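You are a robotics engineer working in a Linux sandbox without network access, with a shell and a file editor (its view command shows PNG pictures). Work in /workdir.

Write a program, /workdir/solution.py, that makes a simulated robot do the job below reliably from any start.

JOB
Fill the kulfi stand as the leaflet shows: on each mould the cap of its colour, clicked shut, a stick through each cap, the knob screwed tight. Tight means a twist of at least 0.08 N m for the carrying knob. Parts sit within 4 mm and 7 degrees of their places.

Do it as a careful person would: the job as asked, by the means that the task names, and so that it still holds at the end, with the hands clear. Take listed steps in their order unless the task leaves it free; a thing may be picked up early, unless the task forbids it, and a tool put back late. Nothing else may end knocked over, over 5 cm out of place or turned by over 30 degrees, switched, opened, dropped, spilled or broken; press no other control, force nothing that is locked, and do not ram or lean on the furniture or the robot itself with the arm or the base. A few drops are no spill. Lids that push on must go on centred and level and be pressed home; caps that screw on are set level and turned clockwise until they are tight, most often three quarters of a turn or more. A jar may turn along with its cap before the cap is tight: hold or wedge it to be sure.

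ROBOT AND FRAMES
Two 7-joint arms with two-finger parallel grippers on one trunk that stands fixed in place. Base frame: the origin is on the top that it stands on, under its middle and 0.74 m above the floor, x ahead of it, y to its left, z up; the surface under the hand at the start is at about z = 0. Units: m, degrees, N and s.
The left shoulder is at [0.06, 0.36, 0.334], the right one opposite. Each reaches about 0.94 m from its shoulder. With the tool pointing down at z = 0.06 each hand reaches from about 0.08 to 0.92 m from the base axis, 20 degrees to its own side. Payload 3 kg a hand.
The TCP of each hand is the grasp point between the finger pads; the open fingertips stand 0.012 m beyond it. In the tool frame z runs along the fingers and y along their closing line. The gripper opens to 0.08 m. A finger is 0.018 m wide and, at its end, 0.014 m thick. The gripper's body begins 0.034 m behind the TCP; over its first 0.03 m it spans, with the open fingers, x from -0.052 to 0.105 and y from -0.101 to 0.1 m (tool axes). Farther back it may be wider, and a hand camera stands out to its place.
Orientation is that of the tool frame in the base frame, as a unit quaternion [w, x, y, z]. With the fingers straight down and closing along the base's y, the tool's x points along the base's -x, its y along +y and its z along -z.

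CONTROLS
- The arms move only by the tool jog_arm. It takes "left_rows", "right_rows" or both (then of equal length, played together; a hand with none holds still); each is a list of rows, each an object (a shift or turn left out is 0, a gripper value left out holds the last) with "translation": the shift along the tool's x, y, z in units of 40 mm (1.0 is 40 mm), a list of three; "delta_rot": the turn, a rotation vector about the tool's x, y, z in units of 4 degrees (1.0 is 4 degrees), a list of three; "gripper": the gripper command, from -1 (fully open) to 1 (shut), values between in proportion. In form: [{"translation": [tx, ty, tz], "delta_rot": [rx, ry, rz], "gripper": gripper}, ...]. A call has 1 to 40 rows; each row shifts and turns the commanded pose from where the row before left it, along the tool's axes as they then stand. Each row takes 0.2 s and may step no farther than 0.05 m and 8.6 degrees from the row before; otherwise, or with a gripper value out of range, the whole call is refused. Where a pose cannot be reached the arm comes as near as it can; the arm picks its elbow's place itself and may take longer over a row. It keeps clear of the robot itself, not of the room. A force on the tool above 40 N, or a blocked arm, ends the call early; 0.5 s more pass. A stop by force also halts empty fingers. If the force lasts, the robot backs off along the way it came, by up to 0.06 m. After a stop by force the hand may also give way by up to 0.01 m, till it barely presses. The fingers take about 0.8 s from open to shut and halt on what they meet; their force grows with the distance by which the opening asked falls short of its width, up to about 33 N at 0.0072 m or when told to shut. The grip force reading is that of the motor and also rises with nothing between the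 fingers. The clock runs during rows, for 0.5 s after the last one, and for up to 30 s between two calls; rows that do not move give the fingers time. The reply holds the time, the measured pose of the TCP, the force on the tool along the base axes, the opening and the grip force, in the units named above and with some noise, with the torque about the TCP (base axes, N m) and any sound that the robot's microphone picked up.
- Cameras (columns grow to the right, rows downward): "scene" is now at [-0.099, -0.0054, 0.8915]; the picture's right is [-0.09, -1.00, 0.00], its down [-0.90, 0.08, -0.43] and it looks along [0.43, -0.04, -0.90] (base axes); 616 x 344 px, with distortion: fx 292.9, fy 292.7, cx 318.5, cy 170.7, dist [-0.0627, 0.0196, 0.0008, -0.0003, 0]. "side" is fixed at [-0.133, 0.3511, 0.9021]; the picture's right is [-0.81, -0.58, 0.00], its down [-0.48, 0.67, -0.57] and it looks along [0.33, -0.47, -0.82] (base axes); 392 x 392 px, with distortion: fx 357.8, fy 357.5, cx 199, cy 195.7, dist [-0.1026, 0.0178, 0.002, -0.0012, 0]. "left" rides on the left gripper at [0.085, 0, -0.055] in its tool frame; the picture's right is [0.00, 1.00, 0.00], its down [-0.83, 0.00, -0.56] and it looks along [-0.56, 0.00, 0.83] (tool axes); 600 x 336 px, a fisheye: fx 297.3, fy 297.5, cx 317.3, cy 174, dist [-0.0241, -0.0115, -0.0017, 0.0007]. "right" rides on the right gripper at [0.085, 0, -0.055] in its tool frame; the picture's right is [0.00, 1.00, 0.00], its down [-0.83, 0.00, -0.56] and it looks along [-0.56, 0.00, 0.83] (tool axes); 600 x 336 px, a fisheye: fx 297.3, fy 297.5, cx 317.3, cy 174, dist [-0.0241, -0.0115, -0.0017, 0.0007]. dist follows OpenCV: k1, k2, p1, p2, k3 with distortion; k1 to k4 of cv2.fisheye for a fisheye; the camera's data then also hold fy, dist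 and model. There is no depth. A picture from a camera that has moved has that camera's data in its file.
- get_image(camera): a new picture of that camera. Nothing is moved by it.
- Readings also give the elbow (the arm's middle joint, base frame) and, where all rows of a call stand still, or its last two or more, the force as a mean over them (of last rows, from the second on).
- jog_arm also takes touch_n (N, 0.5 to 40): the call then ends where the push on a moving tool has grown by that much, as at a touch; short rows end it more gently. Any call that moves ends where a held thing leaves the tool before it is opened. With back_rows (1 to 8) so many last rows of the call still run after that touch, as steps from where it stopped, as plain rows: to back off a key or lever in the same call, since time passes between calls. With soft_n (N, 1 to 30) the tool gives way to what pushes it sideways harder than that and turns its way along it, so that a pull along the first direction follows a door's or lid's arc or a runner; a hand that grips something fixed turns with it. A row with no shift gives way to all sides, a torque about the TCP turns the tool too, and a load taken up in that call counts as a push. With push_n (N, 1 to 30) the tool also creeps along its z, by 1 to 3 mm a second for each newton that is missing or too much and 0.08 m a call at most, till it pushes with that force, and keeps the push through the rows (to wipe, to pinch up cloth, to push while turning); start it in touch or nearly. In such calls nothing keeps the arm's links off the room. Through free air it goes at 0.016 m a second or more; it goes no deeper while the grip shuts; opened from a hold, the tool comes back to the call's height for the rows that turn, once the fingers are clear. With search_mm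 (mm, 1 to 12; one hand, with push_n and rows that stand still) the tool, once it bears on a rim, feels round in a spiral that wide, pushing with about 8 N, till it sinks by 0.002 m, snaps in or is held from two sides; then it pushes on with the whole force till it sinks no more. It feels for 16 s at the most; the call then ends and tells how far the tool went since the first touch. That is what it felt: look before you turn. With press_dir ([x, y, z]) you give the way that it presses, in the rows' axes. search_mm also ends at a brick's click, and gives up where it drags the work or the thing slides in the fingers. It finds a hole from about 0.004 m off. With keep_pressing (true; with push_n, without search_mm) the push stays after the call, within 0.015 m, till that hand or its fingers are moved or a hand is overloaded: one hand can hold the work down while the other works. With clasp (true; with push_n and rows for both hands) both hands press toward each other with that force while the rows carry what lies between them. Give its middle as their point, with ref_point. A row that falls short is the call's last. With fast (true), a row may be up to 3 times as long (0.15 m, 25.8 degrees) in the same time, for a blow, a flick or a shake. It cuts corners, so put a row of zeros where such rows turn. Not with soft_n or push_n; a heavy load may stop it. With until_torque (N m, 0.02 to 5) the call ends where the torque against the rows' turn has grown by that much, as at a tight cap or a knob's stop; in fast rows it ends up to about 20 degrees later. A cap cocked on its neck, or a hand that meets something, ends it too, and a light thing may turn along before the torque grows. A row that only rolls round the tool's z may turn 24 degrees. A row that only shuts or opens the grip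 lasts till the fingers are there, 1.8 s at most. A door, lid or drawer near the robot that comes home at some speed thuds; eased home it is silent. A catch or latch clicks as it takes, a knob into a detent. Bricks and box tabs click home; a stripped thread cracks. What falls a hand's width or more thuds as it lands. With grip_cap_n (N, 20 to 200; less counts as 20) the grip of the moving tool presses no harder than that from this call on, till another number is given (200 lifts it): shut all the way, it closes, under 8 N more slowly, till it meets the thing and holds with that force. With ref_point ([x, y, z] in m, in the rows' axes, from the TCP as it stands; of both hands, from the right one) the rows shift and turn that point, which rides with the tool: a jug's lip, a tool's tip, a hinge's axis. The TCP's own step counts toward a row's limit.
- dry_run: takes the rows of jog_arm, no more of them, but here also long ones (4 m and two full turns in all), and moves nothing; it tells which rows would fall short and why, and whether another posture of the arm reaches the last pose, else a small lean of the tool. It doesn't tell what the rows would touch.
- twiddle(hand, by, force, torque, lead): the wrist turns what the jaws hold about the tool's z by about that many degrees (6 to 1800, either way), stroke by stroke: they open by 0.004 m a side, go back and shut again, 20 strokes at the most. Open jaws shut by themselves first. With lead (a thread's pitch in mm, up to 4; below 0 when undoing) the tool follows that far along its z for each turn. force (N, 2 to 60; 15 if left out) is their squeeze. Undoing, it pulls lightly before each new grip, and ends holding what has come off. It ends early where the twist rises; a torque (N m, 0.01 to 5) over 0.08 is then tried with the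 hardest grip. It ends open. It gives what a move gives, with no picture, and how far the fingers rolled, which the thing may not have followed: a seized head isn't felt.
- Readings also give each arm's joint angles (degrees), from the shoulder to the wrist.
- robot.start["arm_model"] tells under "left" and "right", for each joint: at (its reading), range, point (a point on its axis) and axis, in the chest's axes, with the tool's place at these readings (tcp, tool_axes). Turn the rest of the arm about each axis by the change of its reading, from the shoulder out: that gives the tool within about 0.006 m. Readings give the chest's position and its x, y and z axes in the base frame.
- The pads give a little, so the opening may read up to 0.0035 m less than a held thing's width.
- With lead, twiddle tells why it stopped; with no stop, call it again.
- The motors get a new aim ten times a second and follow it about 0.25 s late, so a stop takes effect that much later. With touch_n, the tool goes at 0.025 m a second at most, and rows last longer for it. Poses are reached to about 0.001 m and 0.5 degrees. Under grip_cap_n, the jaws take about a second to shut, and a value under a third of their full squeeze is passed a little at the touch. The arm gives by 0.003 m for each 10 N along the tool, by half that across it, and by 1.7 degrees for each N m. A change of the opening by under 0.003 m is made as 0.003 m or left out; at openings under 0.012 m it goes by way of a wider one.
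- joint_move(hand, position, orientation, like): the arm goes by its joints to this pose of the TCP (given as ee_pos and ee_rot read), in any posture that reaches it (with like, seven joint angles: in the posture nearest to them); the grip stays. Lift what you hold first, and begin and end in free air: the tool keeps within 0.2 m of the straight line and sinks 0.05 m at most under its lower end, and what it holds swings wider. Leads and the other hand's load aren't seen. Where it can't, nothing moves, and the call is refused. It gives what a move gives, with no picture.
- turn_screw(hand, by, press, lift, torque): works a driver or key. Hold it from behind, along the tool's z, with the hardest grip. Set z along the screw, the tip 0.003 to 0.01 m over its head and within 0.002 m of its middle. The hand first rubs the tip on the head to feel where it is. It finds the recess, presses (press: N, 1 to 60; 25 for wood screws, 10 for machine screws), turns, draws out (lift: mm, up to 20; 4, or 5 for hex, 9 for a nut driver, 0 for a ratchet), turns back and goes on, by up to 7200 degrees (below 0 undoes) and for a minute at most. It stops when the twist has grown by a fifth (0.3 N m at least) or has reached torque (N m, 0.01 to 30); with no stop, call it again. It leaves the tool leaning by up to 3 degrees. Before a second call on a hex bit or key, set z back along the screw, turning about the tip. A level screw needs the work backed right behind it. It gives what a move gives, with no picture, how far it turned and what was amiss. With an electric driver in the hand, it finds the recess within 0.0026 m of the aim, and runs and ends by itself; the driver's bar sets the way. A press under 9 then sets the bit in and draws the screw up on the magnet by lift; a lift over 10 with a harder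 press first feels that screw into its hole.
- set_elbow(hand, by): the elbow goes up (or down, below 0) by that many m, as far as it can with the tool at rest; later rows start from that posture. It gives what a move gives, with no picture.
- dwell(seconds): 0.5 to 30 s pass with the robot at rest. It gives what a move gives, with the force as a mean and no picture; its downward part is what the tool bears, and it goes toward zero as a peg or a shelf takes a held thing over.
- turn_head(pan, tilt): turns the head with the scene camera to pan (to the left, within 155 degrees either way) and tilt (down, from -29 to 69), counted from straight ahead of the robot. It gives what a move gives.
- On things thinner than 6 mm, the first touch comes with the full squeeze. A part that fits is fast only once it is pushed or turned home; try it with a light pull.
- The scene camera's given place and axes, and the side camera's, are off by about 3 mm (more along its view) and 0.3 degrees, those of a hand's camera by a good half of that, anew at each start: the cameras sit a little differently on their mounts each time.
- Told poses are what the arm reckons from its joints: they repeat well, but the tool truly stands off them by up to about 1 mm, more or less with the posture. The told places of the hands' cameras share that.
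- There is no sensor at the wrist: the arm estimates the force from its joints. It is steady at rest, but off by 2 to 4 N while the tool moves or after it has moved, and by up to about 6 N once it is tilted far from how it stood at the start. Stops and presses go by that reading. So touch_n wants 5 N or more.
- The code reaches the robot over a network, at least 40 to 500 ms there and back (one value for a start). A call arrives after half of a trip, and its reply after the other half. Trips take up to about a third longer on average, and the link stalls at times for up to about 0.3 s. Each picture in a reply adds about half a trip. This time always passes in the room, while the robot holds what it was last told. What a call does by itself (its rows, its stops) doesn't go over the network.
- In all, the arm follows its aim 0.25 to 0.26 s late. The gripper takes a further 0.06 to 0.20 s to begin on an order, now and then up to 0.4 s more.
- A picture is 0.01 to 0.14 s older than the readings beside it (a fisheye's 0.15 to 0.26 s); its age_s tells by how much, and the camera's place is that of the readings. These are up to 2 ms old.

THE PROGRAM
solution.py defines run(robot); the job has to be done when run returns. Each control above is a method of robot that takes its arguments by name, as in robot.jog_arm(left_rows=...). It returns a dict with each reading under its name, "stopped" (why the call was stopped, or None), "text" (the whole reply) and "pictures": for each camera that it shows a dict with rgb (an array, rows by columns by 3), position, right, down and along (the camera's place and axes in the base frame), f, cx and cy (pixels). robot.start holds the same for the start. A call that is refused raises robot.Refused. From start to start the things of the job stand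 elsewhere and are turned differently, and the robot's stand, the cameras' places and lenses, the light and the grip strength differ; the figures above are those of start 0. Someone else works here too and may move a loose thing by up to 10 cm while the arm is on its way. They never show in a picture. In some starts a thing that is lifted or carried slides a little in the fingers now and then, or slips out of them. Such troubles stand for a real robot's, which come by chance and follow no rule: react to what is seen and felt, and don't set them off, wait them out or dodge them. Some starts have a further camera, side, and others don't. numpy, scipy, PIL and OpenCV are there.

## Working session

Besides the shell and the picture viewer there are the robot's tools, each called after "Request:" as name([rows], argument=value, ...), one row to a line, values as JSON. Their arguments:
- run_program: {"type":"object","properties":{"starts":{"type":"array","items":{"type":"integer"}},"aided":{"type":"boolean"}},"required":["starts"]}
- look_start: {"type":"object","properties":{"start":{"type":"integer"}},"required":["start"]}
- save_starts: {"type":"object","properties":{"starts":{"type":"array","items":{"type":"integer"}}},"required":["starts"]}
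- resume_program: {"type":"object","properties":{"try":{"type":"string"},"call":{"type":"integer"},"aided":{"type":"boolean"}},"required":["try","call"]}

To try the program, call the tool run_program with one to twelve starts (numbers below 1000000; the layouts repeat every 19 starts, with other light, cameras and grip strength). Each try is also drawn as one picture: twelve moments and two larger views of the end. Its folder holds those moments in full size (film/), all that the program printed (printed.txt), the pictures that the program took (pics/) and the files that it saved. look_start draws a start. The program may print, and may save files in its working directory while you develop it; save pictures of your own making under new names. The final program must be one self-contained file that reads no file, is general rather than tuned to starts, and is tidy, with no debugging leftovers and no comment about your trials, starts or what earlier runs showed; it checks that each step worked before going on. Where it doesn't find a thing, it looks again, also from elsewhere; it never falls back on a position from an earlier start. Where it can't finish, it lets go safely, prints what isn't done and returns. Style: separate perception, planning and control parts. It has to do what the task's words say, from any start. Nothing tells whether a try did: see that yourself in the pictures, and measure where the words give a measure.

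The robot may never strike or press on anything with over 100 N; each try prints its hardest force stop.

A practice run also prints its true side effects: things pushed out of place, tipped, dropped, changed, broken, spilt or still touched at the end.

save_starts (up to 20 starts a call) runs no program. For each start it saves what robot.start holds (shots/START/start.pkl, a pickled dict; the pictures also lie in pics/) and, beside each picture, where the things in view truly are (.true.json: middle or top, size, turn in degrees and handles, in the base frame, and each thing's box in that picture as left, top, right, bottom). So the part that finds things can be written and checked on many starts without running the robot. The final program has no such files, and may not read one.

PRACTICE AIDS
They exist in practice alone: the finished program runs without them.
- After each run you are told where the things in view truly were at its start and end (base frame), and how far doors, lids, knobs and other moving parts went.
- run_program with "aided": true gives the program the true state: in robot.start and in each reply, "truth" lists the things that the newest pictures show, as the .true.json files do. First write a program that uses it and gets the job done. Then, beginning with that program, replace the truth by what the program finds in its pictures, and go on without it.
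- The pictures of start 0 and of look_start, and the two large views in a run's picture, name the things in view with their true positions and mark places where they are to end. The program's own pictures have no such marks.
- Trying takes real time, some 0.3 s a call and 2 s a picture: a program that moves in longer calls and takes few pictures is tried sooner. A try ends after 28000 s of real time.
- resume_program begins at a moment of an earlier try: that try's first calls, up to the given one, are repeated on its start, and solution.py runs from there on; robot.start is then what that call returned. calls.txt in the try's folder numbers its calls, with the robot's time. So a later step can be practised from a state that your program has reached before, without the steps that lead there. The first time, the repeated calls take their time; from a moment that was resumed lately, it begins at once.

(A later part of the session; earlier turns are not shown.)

```bash
cd /workdir; cat src/e_control.py src/f_job.py
```

```text
# ======================================================================================
# Control: one hand's moves, grip and pictures
# ======================================================================================

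FULL_OPENING = 0.08
GUARD = 7.0  # N: the push at which a careful move ends


class Trouble(Exception):
    """A step did not work out."""


class Refusal(Trouble):
    """The robot did not accept a call."""


class Hand:
    """Drives one arm and keeps its latest readings."""

    def __init__(self, robot, side, readings):
        self.robot, self.side, self.readings = robot, side, readings
        self.arm = Arm(robot.start["arm_model"][side], np.array(robot.start["chest position"]))
        self.mount = CAMERA_MOUNT
        self.commanded = None  # the TCP and axes that the arm was last told, where they are known
        self.sounds = []

    def call(self, control, **arguments):
        try:
            reply = getattr(self.robot, control)(**arguments)
        except self.robot.Refused as refusal:
            raise Refusal(f"{control} was refused: {refusal}") from refusal
        self.readings.update(reply)
        if reply.get("heard"):
            self.sounds.append(str(reply["heard"]))
        return reply

    def reading(self, name):
        return np.array(self.readings[f"{self.side}_{name}"], float)

    @property
    def axes(self):
        return Rotation.from_quat(np.roll(self.reading("ee_rot"), -1)).as_matrix()

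    @property
    def pose(self):
        return pose_of(self.reading("ee_pos"), self.axes)

    @property
    def posture(self):
        return self.reading("joint angles")

    @property
    def opening(self):
        return float(self.reading("gripper_width"))

    def jog(self, rows, **options):
        return self.call("jog_arm", **{f"{self.side}_rows": rows}, **options)

    def play(self, poses, **options):
        """Jogs through the poses; tells whether something stopped it."""
        position, axes = self.commanded or (self.pose[:3], self.axes)
        rows = []
        for pose, next_axes in zip(poses, tool_axes(poses)):
            turn = Rotation.from_matrix(axes.T @ next_axes).as_rotvec(degrees=True)
            rows.append({"translation": ((pose[:3] - position) @ axes / 0.04).tolist(),
                         "delta_rot": (turn / 4).tolist()})
            position, axes = pose[:3], next_axes
        reply = self.jog(rows, **options)
        self.commanded = None if reply["stopped"] or "out of reach" in reply["text"] else (position, axes)
        return bool(reply["stopped"])

    def move(self, goal, step=0.035, turn=0.0, **options):
        """Moves to the pose, turning the way that is nearest to turn; tells whether something stopped it."""
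        for _ in range(2):
            start, goal = self.pose, np.array(goal, float)
            goal[3] = start[3] + turn + wrap(goal[3] - start[3] - turn)
            span = goal - start
            count = int(max(1.15 * np.linalg.norm(span[:3]) / step, np.linalg.norm(span[3:]) / 7.0)) + 1
            for poses in np.array_split(self.arm.way(start, goal, count), count // 41 + 1):
                if self.play(poses, **options):
                    return True
            miss = np.linalg.norm(self.pose[:3] - goal[:3])
            if miss < 0.002 and abs(wrap(self.pose[3] - goal[3])) < 1.5:
                return False
            self.commanded, turn = None, 0.0
        if miss > 0.004 or abs(wrap(self.pose[3] - goal[3])) > 3:
            raise Trouble(f"the {self.side} hand fell short of its aim")
        return False

    def go(self, goal, **options):
        """A move through free air; one that goes down among the things is slow, and a touch ends it."""
        if goal[2] < min(self.pose[2], HOVER_HEIGHT) - 0.01:
            options["touch_n"] = GUARD
        if self.move(goal, **options):
            raise Trouble(f"the {self.side} hand was stopped: {self.readings['stopped']}")

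    def rise(self, height):
        if self.pose[2] < height - 0.002:
            self.go(at_height(self.pose, height))

    def feel_down(self, pose, slowly_from=0.008):
        """Sinks to a little below the pose, ending at a touch; tells whether there was one."""
        if self.pose[2] > pose[2] + slowly_from + 0.002 and self.move(lifted(pose, slowly_from), touch_n=GUARD):
            return True
        goal = lifted(pose, -0.007)
        rows = int(np.clip((self.pose[2] - goal[2]) / 0.0018, 2, 40))
        return self.play(self.arm.way(self.pose, goal, rows), touch_n=GUARD) or self.pose[2] > goal[2] + 0.002

    def travel(self, posture, space):
        """Takes the posture, by the joints and high above the work."""
        if np.abs(self.posture - posture).max() < 3:
            return
        if self.pose[2] < TRAVEL_HEIGHT - 0.02:
            self.rise(HOVER_HEIGHT)
            self.go(self.arm.at_ease(at_height(self.pose, TRAVEL_HEIGHT)))
        for variant in range(8):
            hops = plan_travel(self.arm, self.posture, posture, space, variant)
            if hops:
                with suppress(Refusal):
                    return self.hop(np.array(hops))
        raise Trouble(f"no free way for the {self.side} arm")

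    def hop(self, postures):
        _, _, positions, axes = self.arm.frames(postures)
        self.commanded = None
        for like, position, quaternion in zip(postures, positions, Rotation.from_matrix(axes).as_quat()):
            if self.call("joint_move", hand=self.side, position=position.tolist(),
                         orientation=np.roll(quaternion, 1).tolist(), like=like.tolist())["stopped"]:
                raise Trouble(f"the {self.side} arm was stopped on its way")
        self.commanded = positions[-1], axes[-1]

    def press(self, force, seconds, **options):
        """Presses straight down with that force."""
        self.jog([{}] * round(seconds / 0.2), push_n=force, press_dir=(-UP @ self.axes).tolist(), **options)
        self.commanded = None

    def screw(self, angle, torque):
        """Turns what lies between the jaws down a fine thread; tells whether it has come tight."""
        reply = self.call("twiddle", hand=self.side, by=angle, force=20, torque=torque, lead=1.0)
        self.commanded = None
        return "torque asked" in (reply["stopped"] or "")

    def grip(self, opening):
        self.jog([{"gripper": float(np.clip(1 - 2 * opening / FULL_OPENING, -1, 1))}])

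    def look(self):
        """A picture of the hand's camera, taken at rest."""
        self.call("dwell", seconds=0.5)
        picture = self.call("get_image", camera=self.side)["pictures"][self.side]
        return View(picture, self.reading("ee_pos"), self.opening, self.mount)


# ======================================================================================
# The job
# ======================================================================================

SURVEY_PLACES = np.array([[0.39, 0.07, 0.35], [0.29, 0.21, 0.35], [0.39, 0.33, 0.35]])  # of the left hand
SURVEY_SHIFTS = np.array([[0.0, 0.0, 0.0], [-0.04, 0.05, -0.03], [0.03, -0.04, 0.03]])
TIGHT = 0.15  # N m
ATTEMPTS = 6


class Job:
    """Takes the parts to the stand one by one, with one hand at a time."""

    def __init__(self, robot):
        readings = dict(robot.start)
        self.hands = {side: Hand(robot, side, readings) for side in HANDS}
        self.arms = {side: hand.arm for side, hand in self.hands.items()}
        for side, other in (HANDS, HANDS[::-1]):
            self.arms[side].neighbours += self.arms[other].capsules(PARKED)
        self.hand = self.hands["right"]
        self.scene = Scene()
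        self.surveys = 0
        self.held = None   # the part in the hand, with its body in the tool's axes
        self.way_out = []  # the corners of the way up from a grasp, while the hand is on it
        self.step = None
        self.tried = []    # the steps, hands and pitches that were tried
        self.sounds = {step: [] for step in STEPS}  # what was heard during each step
        self.faults = dict.fromkeys(STEPS, "not reached")  # the steps that are not done, and why

    def space(self, without=None):
        return Space(self.scene.assembly() + self.scene.loose_bodies(without), self.scene.trays, self.scene.leaflet)

    # ---- looking about

    def get_ready(self):
        for hand in self.hands.values():
            hand.rise(0.34)
            hand.go(np.r_[min(hand.pose[0], 0.42), hand.pose[1:]])
            mount, support = find_mount(hand.look())
            if support > 0.4:
                hand.mount = mount
        self.use("left")

    def use(self, side):
        """Parks the other arm."""
        self.hands[HANDS[1 - HANDS.index(side)]].travel(PARKED, self.space())
        self.hand = self.hands[side]

    def survey(self):
        """Looks over the whole table with both hands, each time from other places."""
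        places, views = SURVEY_PLACES + SURVEY_SHIFTS[self.surveys % len(SURVEY_SHIFTS)], []
        self.surveys += 1
        for side in sorted(HANDS, key=lambda side: side != self.hand.side):
            self.use(side)
            for place in places[::-1] if views else places:
                posture = plan_view(self.hand.arm, place * [1, 1 if side == "left" else -1, 1], self.space())
                if posture is not None:
                    self.hand.travel(posture, self.space())
                    views.append(self.hand.look())
        self.scene.take_survey(views)

    # ---- taking, carrying and setting down

    def held_body(self):
        return self.held.body.moved((self.hand.axes, self.hand.pose[:3]))

    def hold(self, part, body, axes, tcp):
        self.held = replace(part, body=body.moved((axes.T, -axes.T @ tcp)))

    def is_gripping(self):
        return self.held is not None and abs(self.hand.opening - self.held.kind.width) < 0.003

    def check_grip(self):
        if not self.is_gripping():
            raise Trouble(f"the {self.held.kind.name} is not between the fingers")

    def plan_for(self, part, aim, body=None):
        def bias(hand, pitch):
            return 0.8 * (hand != self.hand.side) + 0.7 * self.tried.count((self.step, hand, pitch)) ** 2

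        return plan_pick(self.arms, self.space(part), part.kind, body or part.body, aim, bias)

    def sight(self, part, pose):
        """Looks at a loose part; gives the grasp pose for where it is now."""
        if not self.scene.track_part(self.hand.look(), part):
            raise Trouble(f"the {part.colour} {part.kind.name} is not where it was")
        return grasp_poses(part.kind, part.body, [pose[3]], pose[4])[0]

    def approach(self, plan, opening):
        """Brings the plan's hand high over the plan's pose."""
        self.tried.append((self.step, plan.hand, plan.pose[4]))
        self.use(plan.hand)
        self.hand.travel(plan.posture, self.space())
        self.hand.grip(opening)
        self.way_out = way_up(plan.pose, plan.sidestep, HOVER_HEIGHT)
        self.hand.go(self.way_out[-1])

    def pick(self, part, plan):
        """Takes a loose part and lifts it clear of all else."""
        self.approach(plan, part.kind.opening)
        hand, kind = self.hand, part.kind
        hand.go(lookout(plan, part.body.at(kind.rim[0])))
        pose = self.sight(part, plan.pose)
        for corner in way_up(pose, plan.sidestep, HOVER_HEIGHT)[-2:0:-1] + [lifted(pose, CLOSE_OVER)]:
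            hand.go(corner)
        hand.go(self.sight(part, pose))
        self.scene.take_up(part)
        hand.grip(0.0)
        self.hold(part, part.body, hand.axes, hand.pose[:3])
        self.held.body.foot[1] = 0.0
        self.check_grip()
        self.leave(carry_height(kind))
        self.check_grip()

    def leave(self, height=HOVER_HEIGHT):
        """Takes the hand up to the height, the way that it came."""
        for corner in self.way_out[:-1]:
            if corner[2] > self.hand.pose[2] - 0.01:
                self.hand.go(corner)
        self.way_out = []
        self.hand.rise(height)

    def carry(self, aims):
        """Takes the lifted part over the aim that is best to reach; gives that aim."""
        hand, kind, space, options = self.hand, self.held.kind, self.space(), []
        for aim in aims:
            ends, costs = aim.poses(kind, self.held.body, space)
            if len(ends):
                goals, costs = plan_carries(hand.arm, hand.posture[None], hand.pose[None], ends, costs, space)
                options.append((costs[0], goals[0], aim))
        cost, goal, aim = min(options, key=lambda option: option[0], default=(np.inf, None, None))
        if not np.isfinite(cost):
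            raise Trouble(f"there is no way to carry the {kind.name}")
        hand.go(at_height(goal, hand.pose[2]), turn=goal[3] - hand.pose[3])
        self.check_grip()
        return aim

    def look_at_held(self):
        """Sees how the part sits between the fingers."""
        view = self.hand.look()
        self.check_grip()
        body = track_held(view, self.held.body.moved((view.tool, view.tcp)))
        if body is None:
            raise Trouble(f"the held {self.held.kind.name} can't be made out")
        self.hold(self.held, body, view.tool, view.tcp)
        return view, body

    def release(self):
        self.hand.grip(self.held.kind.opening)
        self.held = None

    def set_down(self, places):
        """Stands the lifted part at one of the places."""
        foot = self.carry([aim_at_rest(place) for place in places]).foot
        with suppress(Trouble):
            self.look_at_held()
        self.check_grip()
        rest = pose_for(self.held.body, foot, self.hand.pose[3])
        self.hand.go(lifted(rest, CLOSE_OVER + 0.01))
        self.hand.feel_down(rest)
        self.scene.loose.append(replace(self.held, body=upright(self.held.kind.shape, foot, foot[2])))
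        self.release()
        self.leave()

    def shift(self, part, suits):
        """Moves a part to a free place that suits; tells whether there was a way."""
        for place in self.scene.free_places(part.kind, part):
            plan = suits(place) and self.plan_for(part, aim_at_rest(place))
            if plan:
                self.pick(part, plan)
                self.set_down([place])
                return True
        return False

    def make_way(self, part, aim):
        """For a part that can't go to its aim in one grasp: moves it to where it can, or else moves a neighbour off."""
        def distance(point):
            return np.linalg.norm((point - part.body.foot)[:2])

        neighbours = [other for other in self.scene.loose
                      if other is not part and other.kind is not STICKS and distance(other.body.foot) < 0.13]
        if not (self.shift(part, lambda place: self.plan_for(part, aim, upright(part.kind.shape, place, place[2])))
                or any(self.shift(other, lambda place: distance(place) > 0.15)
                       for other in sorted(neighbours, key=lambda other: distance(other.body.foot)))):
            raise Trouble(f"there is no way to take the {part.colour} {part.kind.name}")

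    def fetch(self, kind, colour):
        """Brings a part over its home on the stand."""
        if not self.scene.candidates(kind, colour):
            raise Trouble(f"the {kind.name} is not to be seen")
        aim = aim_at_home(kind, colour, self.scene)
        for _ in range(4):
            for part in self.scene.candidates(kind, colour):
                plan = self.plan_for(part, aim)
                if plan:
                    self.pick(part, plan)
                    self.carry([aim])
                    return
            self.make_way(part, aim)
        raise Trouble(f"the {kind.name} is hemmed in")

    # ---- fitting

    def line_up(self, colour):
        """Brings the held part's foot close over its place on the stand; gives the pose that has it home."""
        kind = self.held.kind
        for attempt in range(5):
            view, body = self.look_at_held()
            if not self.scene.track_stand(view, [body]):
                raise Trouble("the stand is not where it was")
            foot, receiver = self.scene.home(kind, colour).foot, self.scene.receiver(kind, colour)
            if receiver and attempt:
                found, support = self.scene.locate(view, receiver, [body])
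                if support >= LEAST_SUPPORT:
                    foot[:2] = found.foot[:2]
            home = pose_for(self.held.body, foot, self.hand.pose[3])
            if self.space().hand_gap(home[None], kind.opening)[0] < 0.0:
                raise Trouble(f"the {kind.name} has slid so far that the hand has no room at the stand")
            self.hand.go(lifted(home, waiting_height(kind) - kind.seat))
            if attempt and np.linalg.norm((foot - body.foot)[:2]) < 0.0015:
                break
        return home

    def lower(self, home):
        """Lowers the held part to its home, feeling round where it catches on a rim; tells whether it got there."""
        hand, kind = self.hand, self.held.kind
        for level in (*kind.ledges, kind.seat):
            if self.held_body().foot[2] < level - 0.003 or not hand.feel_down(lifted(home, level - kind.seat)):
                continue
            self.check_grip()
            foot = self.held_body().foot
            if foot[2] > kind.seat + kind.short and abs(foot[2] - level) < 0.004:
                hand.press(8, 2, search_mm=3)
                self.check_grip()
                foot = self.held_body().foot
                home = np.r_[hand.pose[:2], home[2:]]
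            if foot[2] <= kind.seat + kind.short or foot[2] > level - 0.003:
                return foot[2] <= kind.seat + kind.short
        return False

    def put_on(self, kind, colour):
        """Brings a part to the stand and lets go of it in its place."""
        self.fetch(kind, colour)
        for _ in range(3):
            home = self.line_up(colour)
            if self.lower(home) or kind is not STICKS and self.look_at_held()[1].foot[2] <= kind.seat + kind.short:
                foot = self.held_body().foot
                self.release()
                self.scene.fitted.append((kind, colour))
                return foot
            self.hand.rise(home[2] + waiting_height(kind) - kind.seat)
        raise Trouble(f"the {kind.name} did not go into its place")

    def finds_at_home(self, kind, colour):
        """Brings an empty hand over a part's home; tells whether the part is in it."""
        plan = self.plan_for(Part(kind, colour, self.scene.home(kind, colour)), aim_at_home(kind, colour, self.scene))
        if plan is None:
            raise Trouble(f"there is no way to the {kind.name}")
        self.approach(plan, kind.opening)
        return self.scene.check_home(self.hand.look(), kind, colour, kind.short)

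    def fingertips_onto(self, point, opening):
        """Sets the fingertips on a level top at the point; gives how much higher than that they meet it."""
        top = np.r_[point + FINGERTIP * UP, self.hand.pose[3], 0.0]
        self.hand.go(lifted(top, 0.01))
        self.hand.grip(opening)
        if not self.hand.feel_down(top):
            raise Trouble("the fingertips met nothing")
        return self.hand.pose[2] - top[2]

    def click_shut(self, foot):
        for _ in range(2):
            self.fingertips_onto(np.r_[foot[:2], CAPS.seat + CAPS.rim[0]], 0.023)
            self.hand.press(30, 2.4)
            if any("snap" in sound for sound in self.hand.sounds):
                return
        raise Trouble("the cap did not click")

    def screw_tight(self, foot):
        self.hand.go([*foot + KNOBS.grasp * UP, self.hand.pose[3], 0.0])
        if not any(self.hand.screw(900, TIGHT) for _ in range(5)):
            raise Trouble("the knob did not come tight")
        if self.fingertips_onto(np.r_[self.hand.pose[:2], KNOBS.seat + KNOB.height], 0.012) > 0.005:
            raise Trouble("the knob has jammed before it was down")

    def take_step(self, kind, colour):
        """Puts a part on, unless it was set on before or has fallen into its home, and makes it fast."""
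        if self.scene.stand is None:
            raise Trouble("the stand is not to be seen")
        if ((kind, colour) in self.scene.fitted or self.scene.lacks(kind, colour)) and self.finds_at_home(kind, colour):
            foot = self.scene.home(kind, colour).foot
        else:
            foot = self.put_on(kind, colour)
        if kind is CAPS:
            self.click_shut(foot)
        if kind is KNOBS:
            self.screw_tight(foot)
        self.leave()
        if not self.scene.check_home(self.hand.look(), kind, colour):
            raise Trouble(f"the {kind.name} is not to be seen on the stand")

    # ---- the whole

    def let_go(self):
        """Ends with the hand empty and clear of the work; what it still holds is stood at a free place."""
        if self.is_gripping():
            with suppress(Trouble):
                self.leave(carry_height(self.held.kind))
                self.set_down(self.scene.free_places(self.held.kind))
        if self.held:
            self.release()
        self.leave()

    def attempt(self, kind, colour):
        """Takes a step; after a trouble it lets go and looks about anew."""
        self.step = kind, colour
        for hand in self.hands.values():
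            hand.sounds = self.sounds[kind, colour]
        try:
            self.take_step(kind, colour)
            del self.faults[kind, colour]
        except Trouble as trouble:
            print(f"{colour} {kind.name}: {trouble}; looking again")
            self.faults[kind, colour] = str(trouble)
            for remedy in (self.let_go, self.survey):
                with suppress(Trouble):
                    remedy()

    def do(self):
        """Takes the leaflet's steps kind by kind; one that fails comes again after the others of its kind."""
        self.get_ready()
        self.survey()
        for kind in KINDS:
            for colour in ATTEMPTS * [colour for step_kind, colour in STEPS if step_kind is kind]:
                if (BELOW.get(kind), colour) in self.faults:
                    self.faults[kind, colour] = f"its {BELOW[kind].name} is not done"
                elif (kind, colour) in self.faults:
                    self.attempt(kind, colour)
        self.hand.travel(PARKED, self.space())


def run(robot):
    job = Job(robot)
    try:
        job.do()
    except Trouble as trouble:
        print(f"Stopped: {trouble}")
    for (kind, colour), fault in job.faults.items():
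        print(f"Not done: {colour} {kind.name} ({fault})")
```

```bash
cd /workdir; cat dev/harness.py dev/e12.py dev/t57.py dev/build.sh; cat dev/sum.py
```

```text
# ---- development harness ----
import pickle, sys, traceback
np.set_printoptions(precision=4, suppress=True, linewidth=220)
LOG=[]; TAG=['']; TRACE=open('trace.txt','w',buffering=1); NCALL=[0]; TRUTH={}; JOB=[None]
def T_(s): TRACE.write(s+'\n')
_look=Hand.look; _call=Hand.call
def look(self):
    v=_look(self); p=dict(self.readings['pictures'][self.side]); p['cam']=self.side; p['mount']=self.mount
    f=sys._getframe(1); p['tag']=TAG[0]+' '+f.f_code.co_name+'<'+f.f_back.f_code.co_name
    p['read']={k:x for k,x in self.readings.items() if k not in('pictures','arm_model','text')}; LOG.append(p); v.index=len(LOG)-1
    j=JOB[0]
    if j: 
        import copy
        sc=j.scene; B=lambda b:(b.foot.copy(),b.axis.copy())
        p['scene']=dict(stand=None if sc.stand is None else (sc.stand.centre.copy(),sc.stand.angle),loose=[(q.kind.name,q.colour,*B(q.body)) for q in sc.loose],fitted=[(k.name,c) for k,c in sc.fitted],held=None if not j.held else (j.held.kind.name,j.held.colour,*B(j.held.body)))
    T_(f'   picture {len(LOG)-1} {p["tag"]}')
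    for t in self.readings.get('truth',[]):
        if 'stick' in t['name']:
            if t['tilt']>4: T_(f"      truth: stick {t['centre']} tilt {t['tilt']}")
            continue
        o=TRUTH.get(t['name']); TRUTH[t['name']]=t
        if o and (np.abs(np.array(o['centre'])-t['centre']).max()>0.0015 or abs(o['tilt']-t['tilt'])>1): T_(f"      truth: {t['name']} {o['centre']} -> {t['centre']} tilt {t['tilt']} yaw {t['yaw']}")
    return v
def call(self,control,**a):
    try: r=_call(self,control,**a)
    except Trouble as t:
        T_(f'REFUSED {control} {t}'); raise
    NCALL[0]+=1
    if control not in('dwell','get_image') or r.get('heard'):
        extra=[l[:230] for l in r['text'].split('\n') if not l.startswith(('left_','right_','time_s','chest','head','left joints','right joints'))]
        opt={k:(len(x) if k.endswith('rows') else x) for k,x in a.items() if k not in('hand','position','orientation','like','press_dir')}
        dq=np.abs(self.posture-a['like']).max().round(1) if 'like' in a else ''
        T_(f"{NCALL[0]} t{r.get('time_s')} {self.side[0]} {control[:3]} {' '.join(f'{k[-6:]}={x}' for k,x in opt.items())} {self.pose[:3].round(4)} {self.pose[3:].round(1)} F{self.reading('ft_force')} w{self.opening} q{self.posture.round().astype(int).tolist()} {dq} {extra or ''}".replace(', ',','))
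    return r
Hand.look=look; Hand.call=call
_fit=fit_bodies
def fit_bodies(view,bodies,spread,reach,others=(),pivot=None,frame=np.eye(3)):
    m,s=_fit(view,bodies,spread,reach,others,pivot,frame); b=bodies[0].moved(m); f=sys._getframe(1)
    T_(f"      fit {f.f_code.co_name} n{len(bodies)} r{reach} support {s:.2f} foot {b.foot.round(4)} moved {((b.foot-bodies[0].foot)@frame*1000).round(1)} turn {(Rotation.from_matrix(m[0]).as_rotvec(degrees=True)@frame).round(1)}")
    return m,s
_step=Job.take_step
def take_step(self,kind,colour):
    TAG[0]=colour+'-'+kind.name; T_('== '+TAG[0]); return _step(self,kind,colour)
Job.take_step=take_step
_init=Job.__init__
def init(self,robot): _init(self,robot); JOB[0]=self
Job.__init__=init
_ts=Scene.take_survey
def ts(self,views):
    _ts(self,views); T_(f'   survey: {self.stand} '+' '.join(f'{p.colour}-{p.kind.name}{p.body.foot[:2].round(3)}' for p in self.loose))
Scene.take_survey=ts
_ti=Trouble.__init__
def ti(self,*a): T_('!! '+str(a[0])); Exception.__init__(self,*a)
Trouble.__init__=ti
_play=Hand.play
def play(self,poses,**o):
    known=self.commanded is not None; st=_play(self,poses,**o)
    if not st: ERR.append((known,*(self.pose-poses[-1])))
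    return st
ERR=[]; Hand.play=play
import time as _t; T0=_t.time()
def savelog(): pickle.dump(LOG,open('log.pkl','wb')); np.save('err.npy',np.array(ERR)); T_(f'real {_t.time()-T0:.0f} cpu {_t.process_time():.0f}')
_run=run
def run(robot):
    try:
        _run(robot)
        tr=robot.get_image(camera='scene').get('truth')
        if tr: pickle.dump(tr,open('end_truth.pkl','wb'))
    finally: savelog()

_lah=Job.look_at_held
def look_at_held(self):
    old=self.held.body; r=_lah(self); new=self.held.body; k=self.held.kind
    d=(new.at(k.grasp)-old.at(k.grasp))*1000; a=np.degrees(np.arccos(min(1,new.axis@old.axis)))
    T_(f"      held {'SLID ' if np.linalg.norm(d)>2.8 or a>3 else ''}{k.name} by {d.round(1)} turn {a:.1f} foot in tool {(new.foot*1000).round(1)}")
    return r
Job.look_at_held=look_at_held

def run(robot):
    job=Job(robot)
    try:
        job.get_ready(); job.survey()
        rng=np.random.default_rng(int(abs(job.scene.stand.centre[1])*1e4+job.hands['left'].mount[0]*1e7))
        cs=list(rng.permutation(COLOURS)); cc=list(rng.permutation(COLOURS))
        for kind,colour in [(MOULDS,c) for c in cs[:3]]+[(CAPS,c) for c in cc[:3]]+[(KNOBS,'black'),(STICKS,cs[0]),(STICKS,cs[1])]:
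            TAG[0]=colour+'-'+kind.name; T_('== '+TAG[0]); job.step=(kind,colour)
            try:
                cands=job.scene.candidates(kind,colour)
                if not cands: continue
                part=cands[rng.integers(len(cands))]; foot=part.body.foot.copy()
                plan=job.plan_for(part,aim_at_home(kind,colour,job.scene))
                if not plan: continue
                job.pick(part,plan); h=job.hand; p=h.pose
                mode=rng.integers(3); share=rng.uniform(0,1)
                if kind is STICKS and mode==0: mode=1
                if mode>0: p[:2]+=share*(job.scene.stand.place(colour)-p[:2])*(0.8 if mode==1 else 0.3)
                if mode==2: p[4]=rng.uniform(25,45)
                try: h.go(p)
                except Trouble: pass
                T_(f'DROP {TAG[0]} mode {mode} from {h.pose.round(3)}')
                job.release(); h.rise(0.3)
            except Trouble as t:
                with suppress(Trouble):
                    if job.held: job.release()
                    job.leave()
        TAG[0]='fallen'; job.survey(); job.survey()
        job.hand.travel(PARKED,job.space())
        r=robot.get_image(camera='scene'); pickle.dump(r.get('truth'),open('end_truth.pkl','wb')); cv2.imwrite('end.png',np.asarray(r['pictures']['scene']['rgb'])[...,::-1])
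    finally: savelog()
from t54 import *
ims=[]; k=int(sys.argv[1])
for d in sorted(glob.glob('/workdir/runs/030*')):
    L=pickle.load(open(d+'/log.pkl','rb')); V,T,_=data(d,k)
    sc=Scene(); sc.take_survey([logview(p,p['mount']) for p in L if 'survey' in p['tag']][:6]); n0=len(sc.loose)
    sc.loose=logscene([p for p in L if p['tag'].startswith('fallen')][0]).loose
    t0=time.time(); sc.take_survey(V); out=[]; used=[]
    for q in sc.loose:
        if q.kind is KNOBS: out.append(f'knob t{q.body.tilt:.0f}')
        else:
            C=[t for t in T if ident(t)[0] is q.kind and (q.kind is STICKS or ident(t)[1]==q.colour)]
            if not C: out.append(f'?{q.colour} {q.kind.name}'); continue
            t=min(C,key=lambda t:np.linalg.norm(q.body.middle-t['centre'])); e=np.linalg.norm(q.body.middle-t['centre'])*1000; used.append(id(t))
            if q.fallen or t['tilt']>6 or e>6: out.append(f"{'BAD ' if e>10 or min(abs(q.body.tilt-t['tilt']),abs(180-q.body.tilt-t['tilt']) if q.kind is STICKS else 99)>12 else ''}{q.colour[:3]}-{q.kind.name} t{q.body.tilt:.0f}/{t['tilt']} e{e:.0f}")
        if q.kind is KNOBS:
            w=max(V,key=lambda w:w.shows(q.body.middle[None])[0]*unit(w.eye-q.body.middle)[2]); ims.append(draw(w,[visible_contour(w,[q.body])[0]],155,d[-2:]+' %d'%q.body.tilt,pad=12))
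    print(d[-7:],n0,len(sc.loose),'%.0fs'%(time.time()-t0),' | '.join(out),'MISSED',[(t['name'],t['tilt']) for t in T if ident(t)[0] and id(t) not in used],flush=True)
tile(ims,cols=10,out=f'/workdir/dev/k{k}.png')
#!/bin/bash
# usage: build.sh [extra dev files]   (no args: clean final build)
cd /workdir; cat src/[a-z]_*.py "$@" > solution.py; python3 -c "import ast;ast.parse(open('solution.py').read())"
import sys,glob,re,os,pickle,numpy as np
for d in sorted([d for a in sys.argv[1:] for d in glob.glob(f'/workdir/runs/{a}*')],key=lambda d:(d.split('/')[-1][:3],int(d.split('start')[-1]))):
    if not os.path.exists(d+'/trace.txt'): continue
    tag='';ev=[];t=0;conf={};srch=[];L=open(d+'/trace.txt').read().split('\n')
    for i,l in enumerate(L):
        m=re.match(r'(\d+) t([\d.]+)',l)
        if m: t=float(m[2]); n=m[1]
        if l.startswith('== '): tag=l[3:]
        if l.startswith('!! '): ev.append(f'{tag}@{n}: '+l[3:90])
        if 'SLID' in l: ev.append(f'{tag}@{n}: '+re.sub(' +',' ',l.strip()[5:].split('foot')[0]))
        if 'thud' in l: ev.append(f'{tag}@{n}: thud')
        if 'rch_mm' in l: srch.append(tag)
        if 'fit locate' in l and any('take_step<' in x for x in L[i-8:i] if 'picture' in x) and not any('line_up' in x for x in L[i-5:i]): conf.setdefault(tag.split('-')[1],[]).append(float(l.split('support ')[1][:4]))
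    print(d.split('/')[-1],f't{t:.0f}',L[-2][:30] if L[-2].startswith('real') else 'RUNNING '+tag,'conf',{k:min(v) for k,v in conf.items()},'search',' '.join(x[0:2]+'-'+x.split('-')[1] for x in srch))
    for e in ev: print('     ',e)
    if os.path.exists(d+'/printed.txt'):
        for l in open(d+'/printed.txt'):
            if l.startswith(('Not done','Stopped','Trace')) or 'Error' in l: print('   >>',l.strip()[:150])
```

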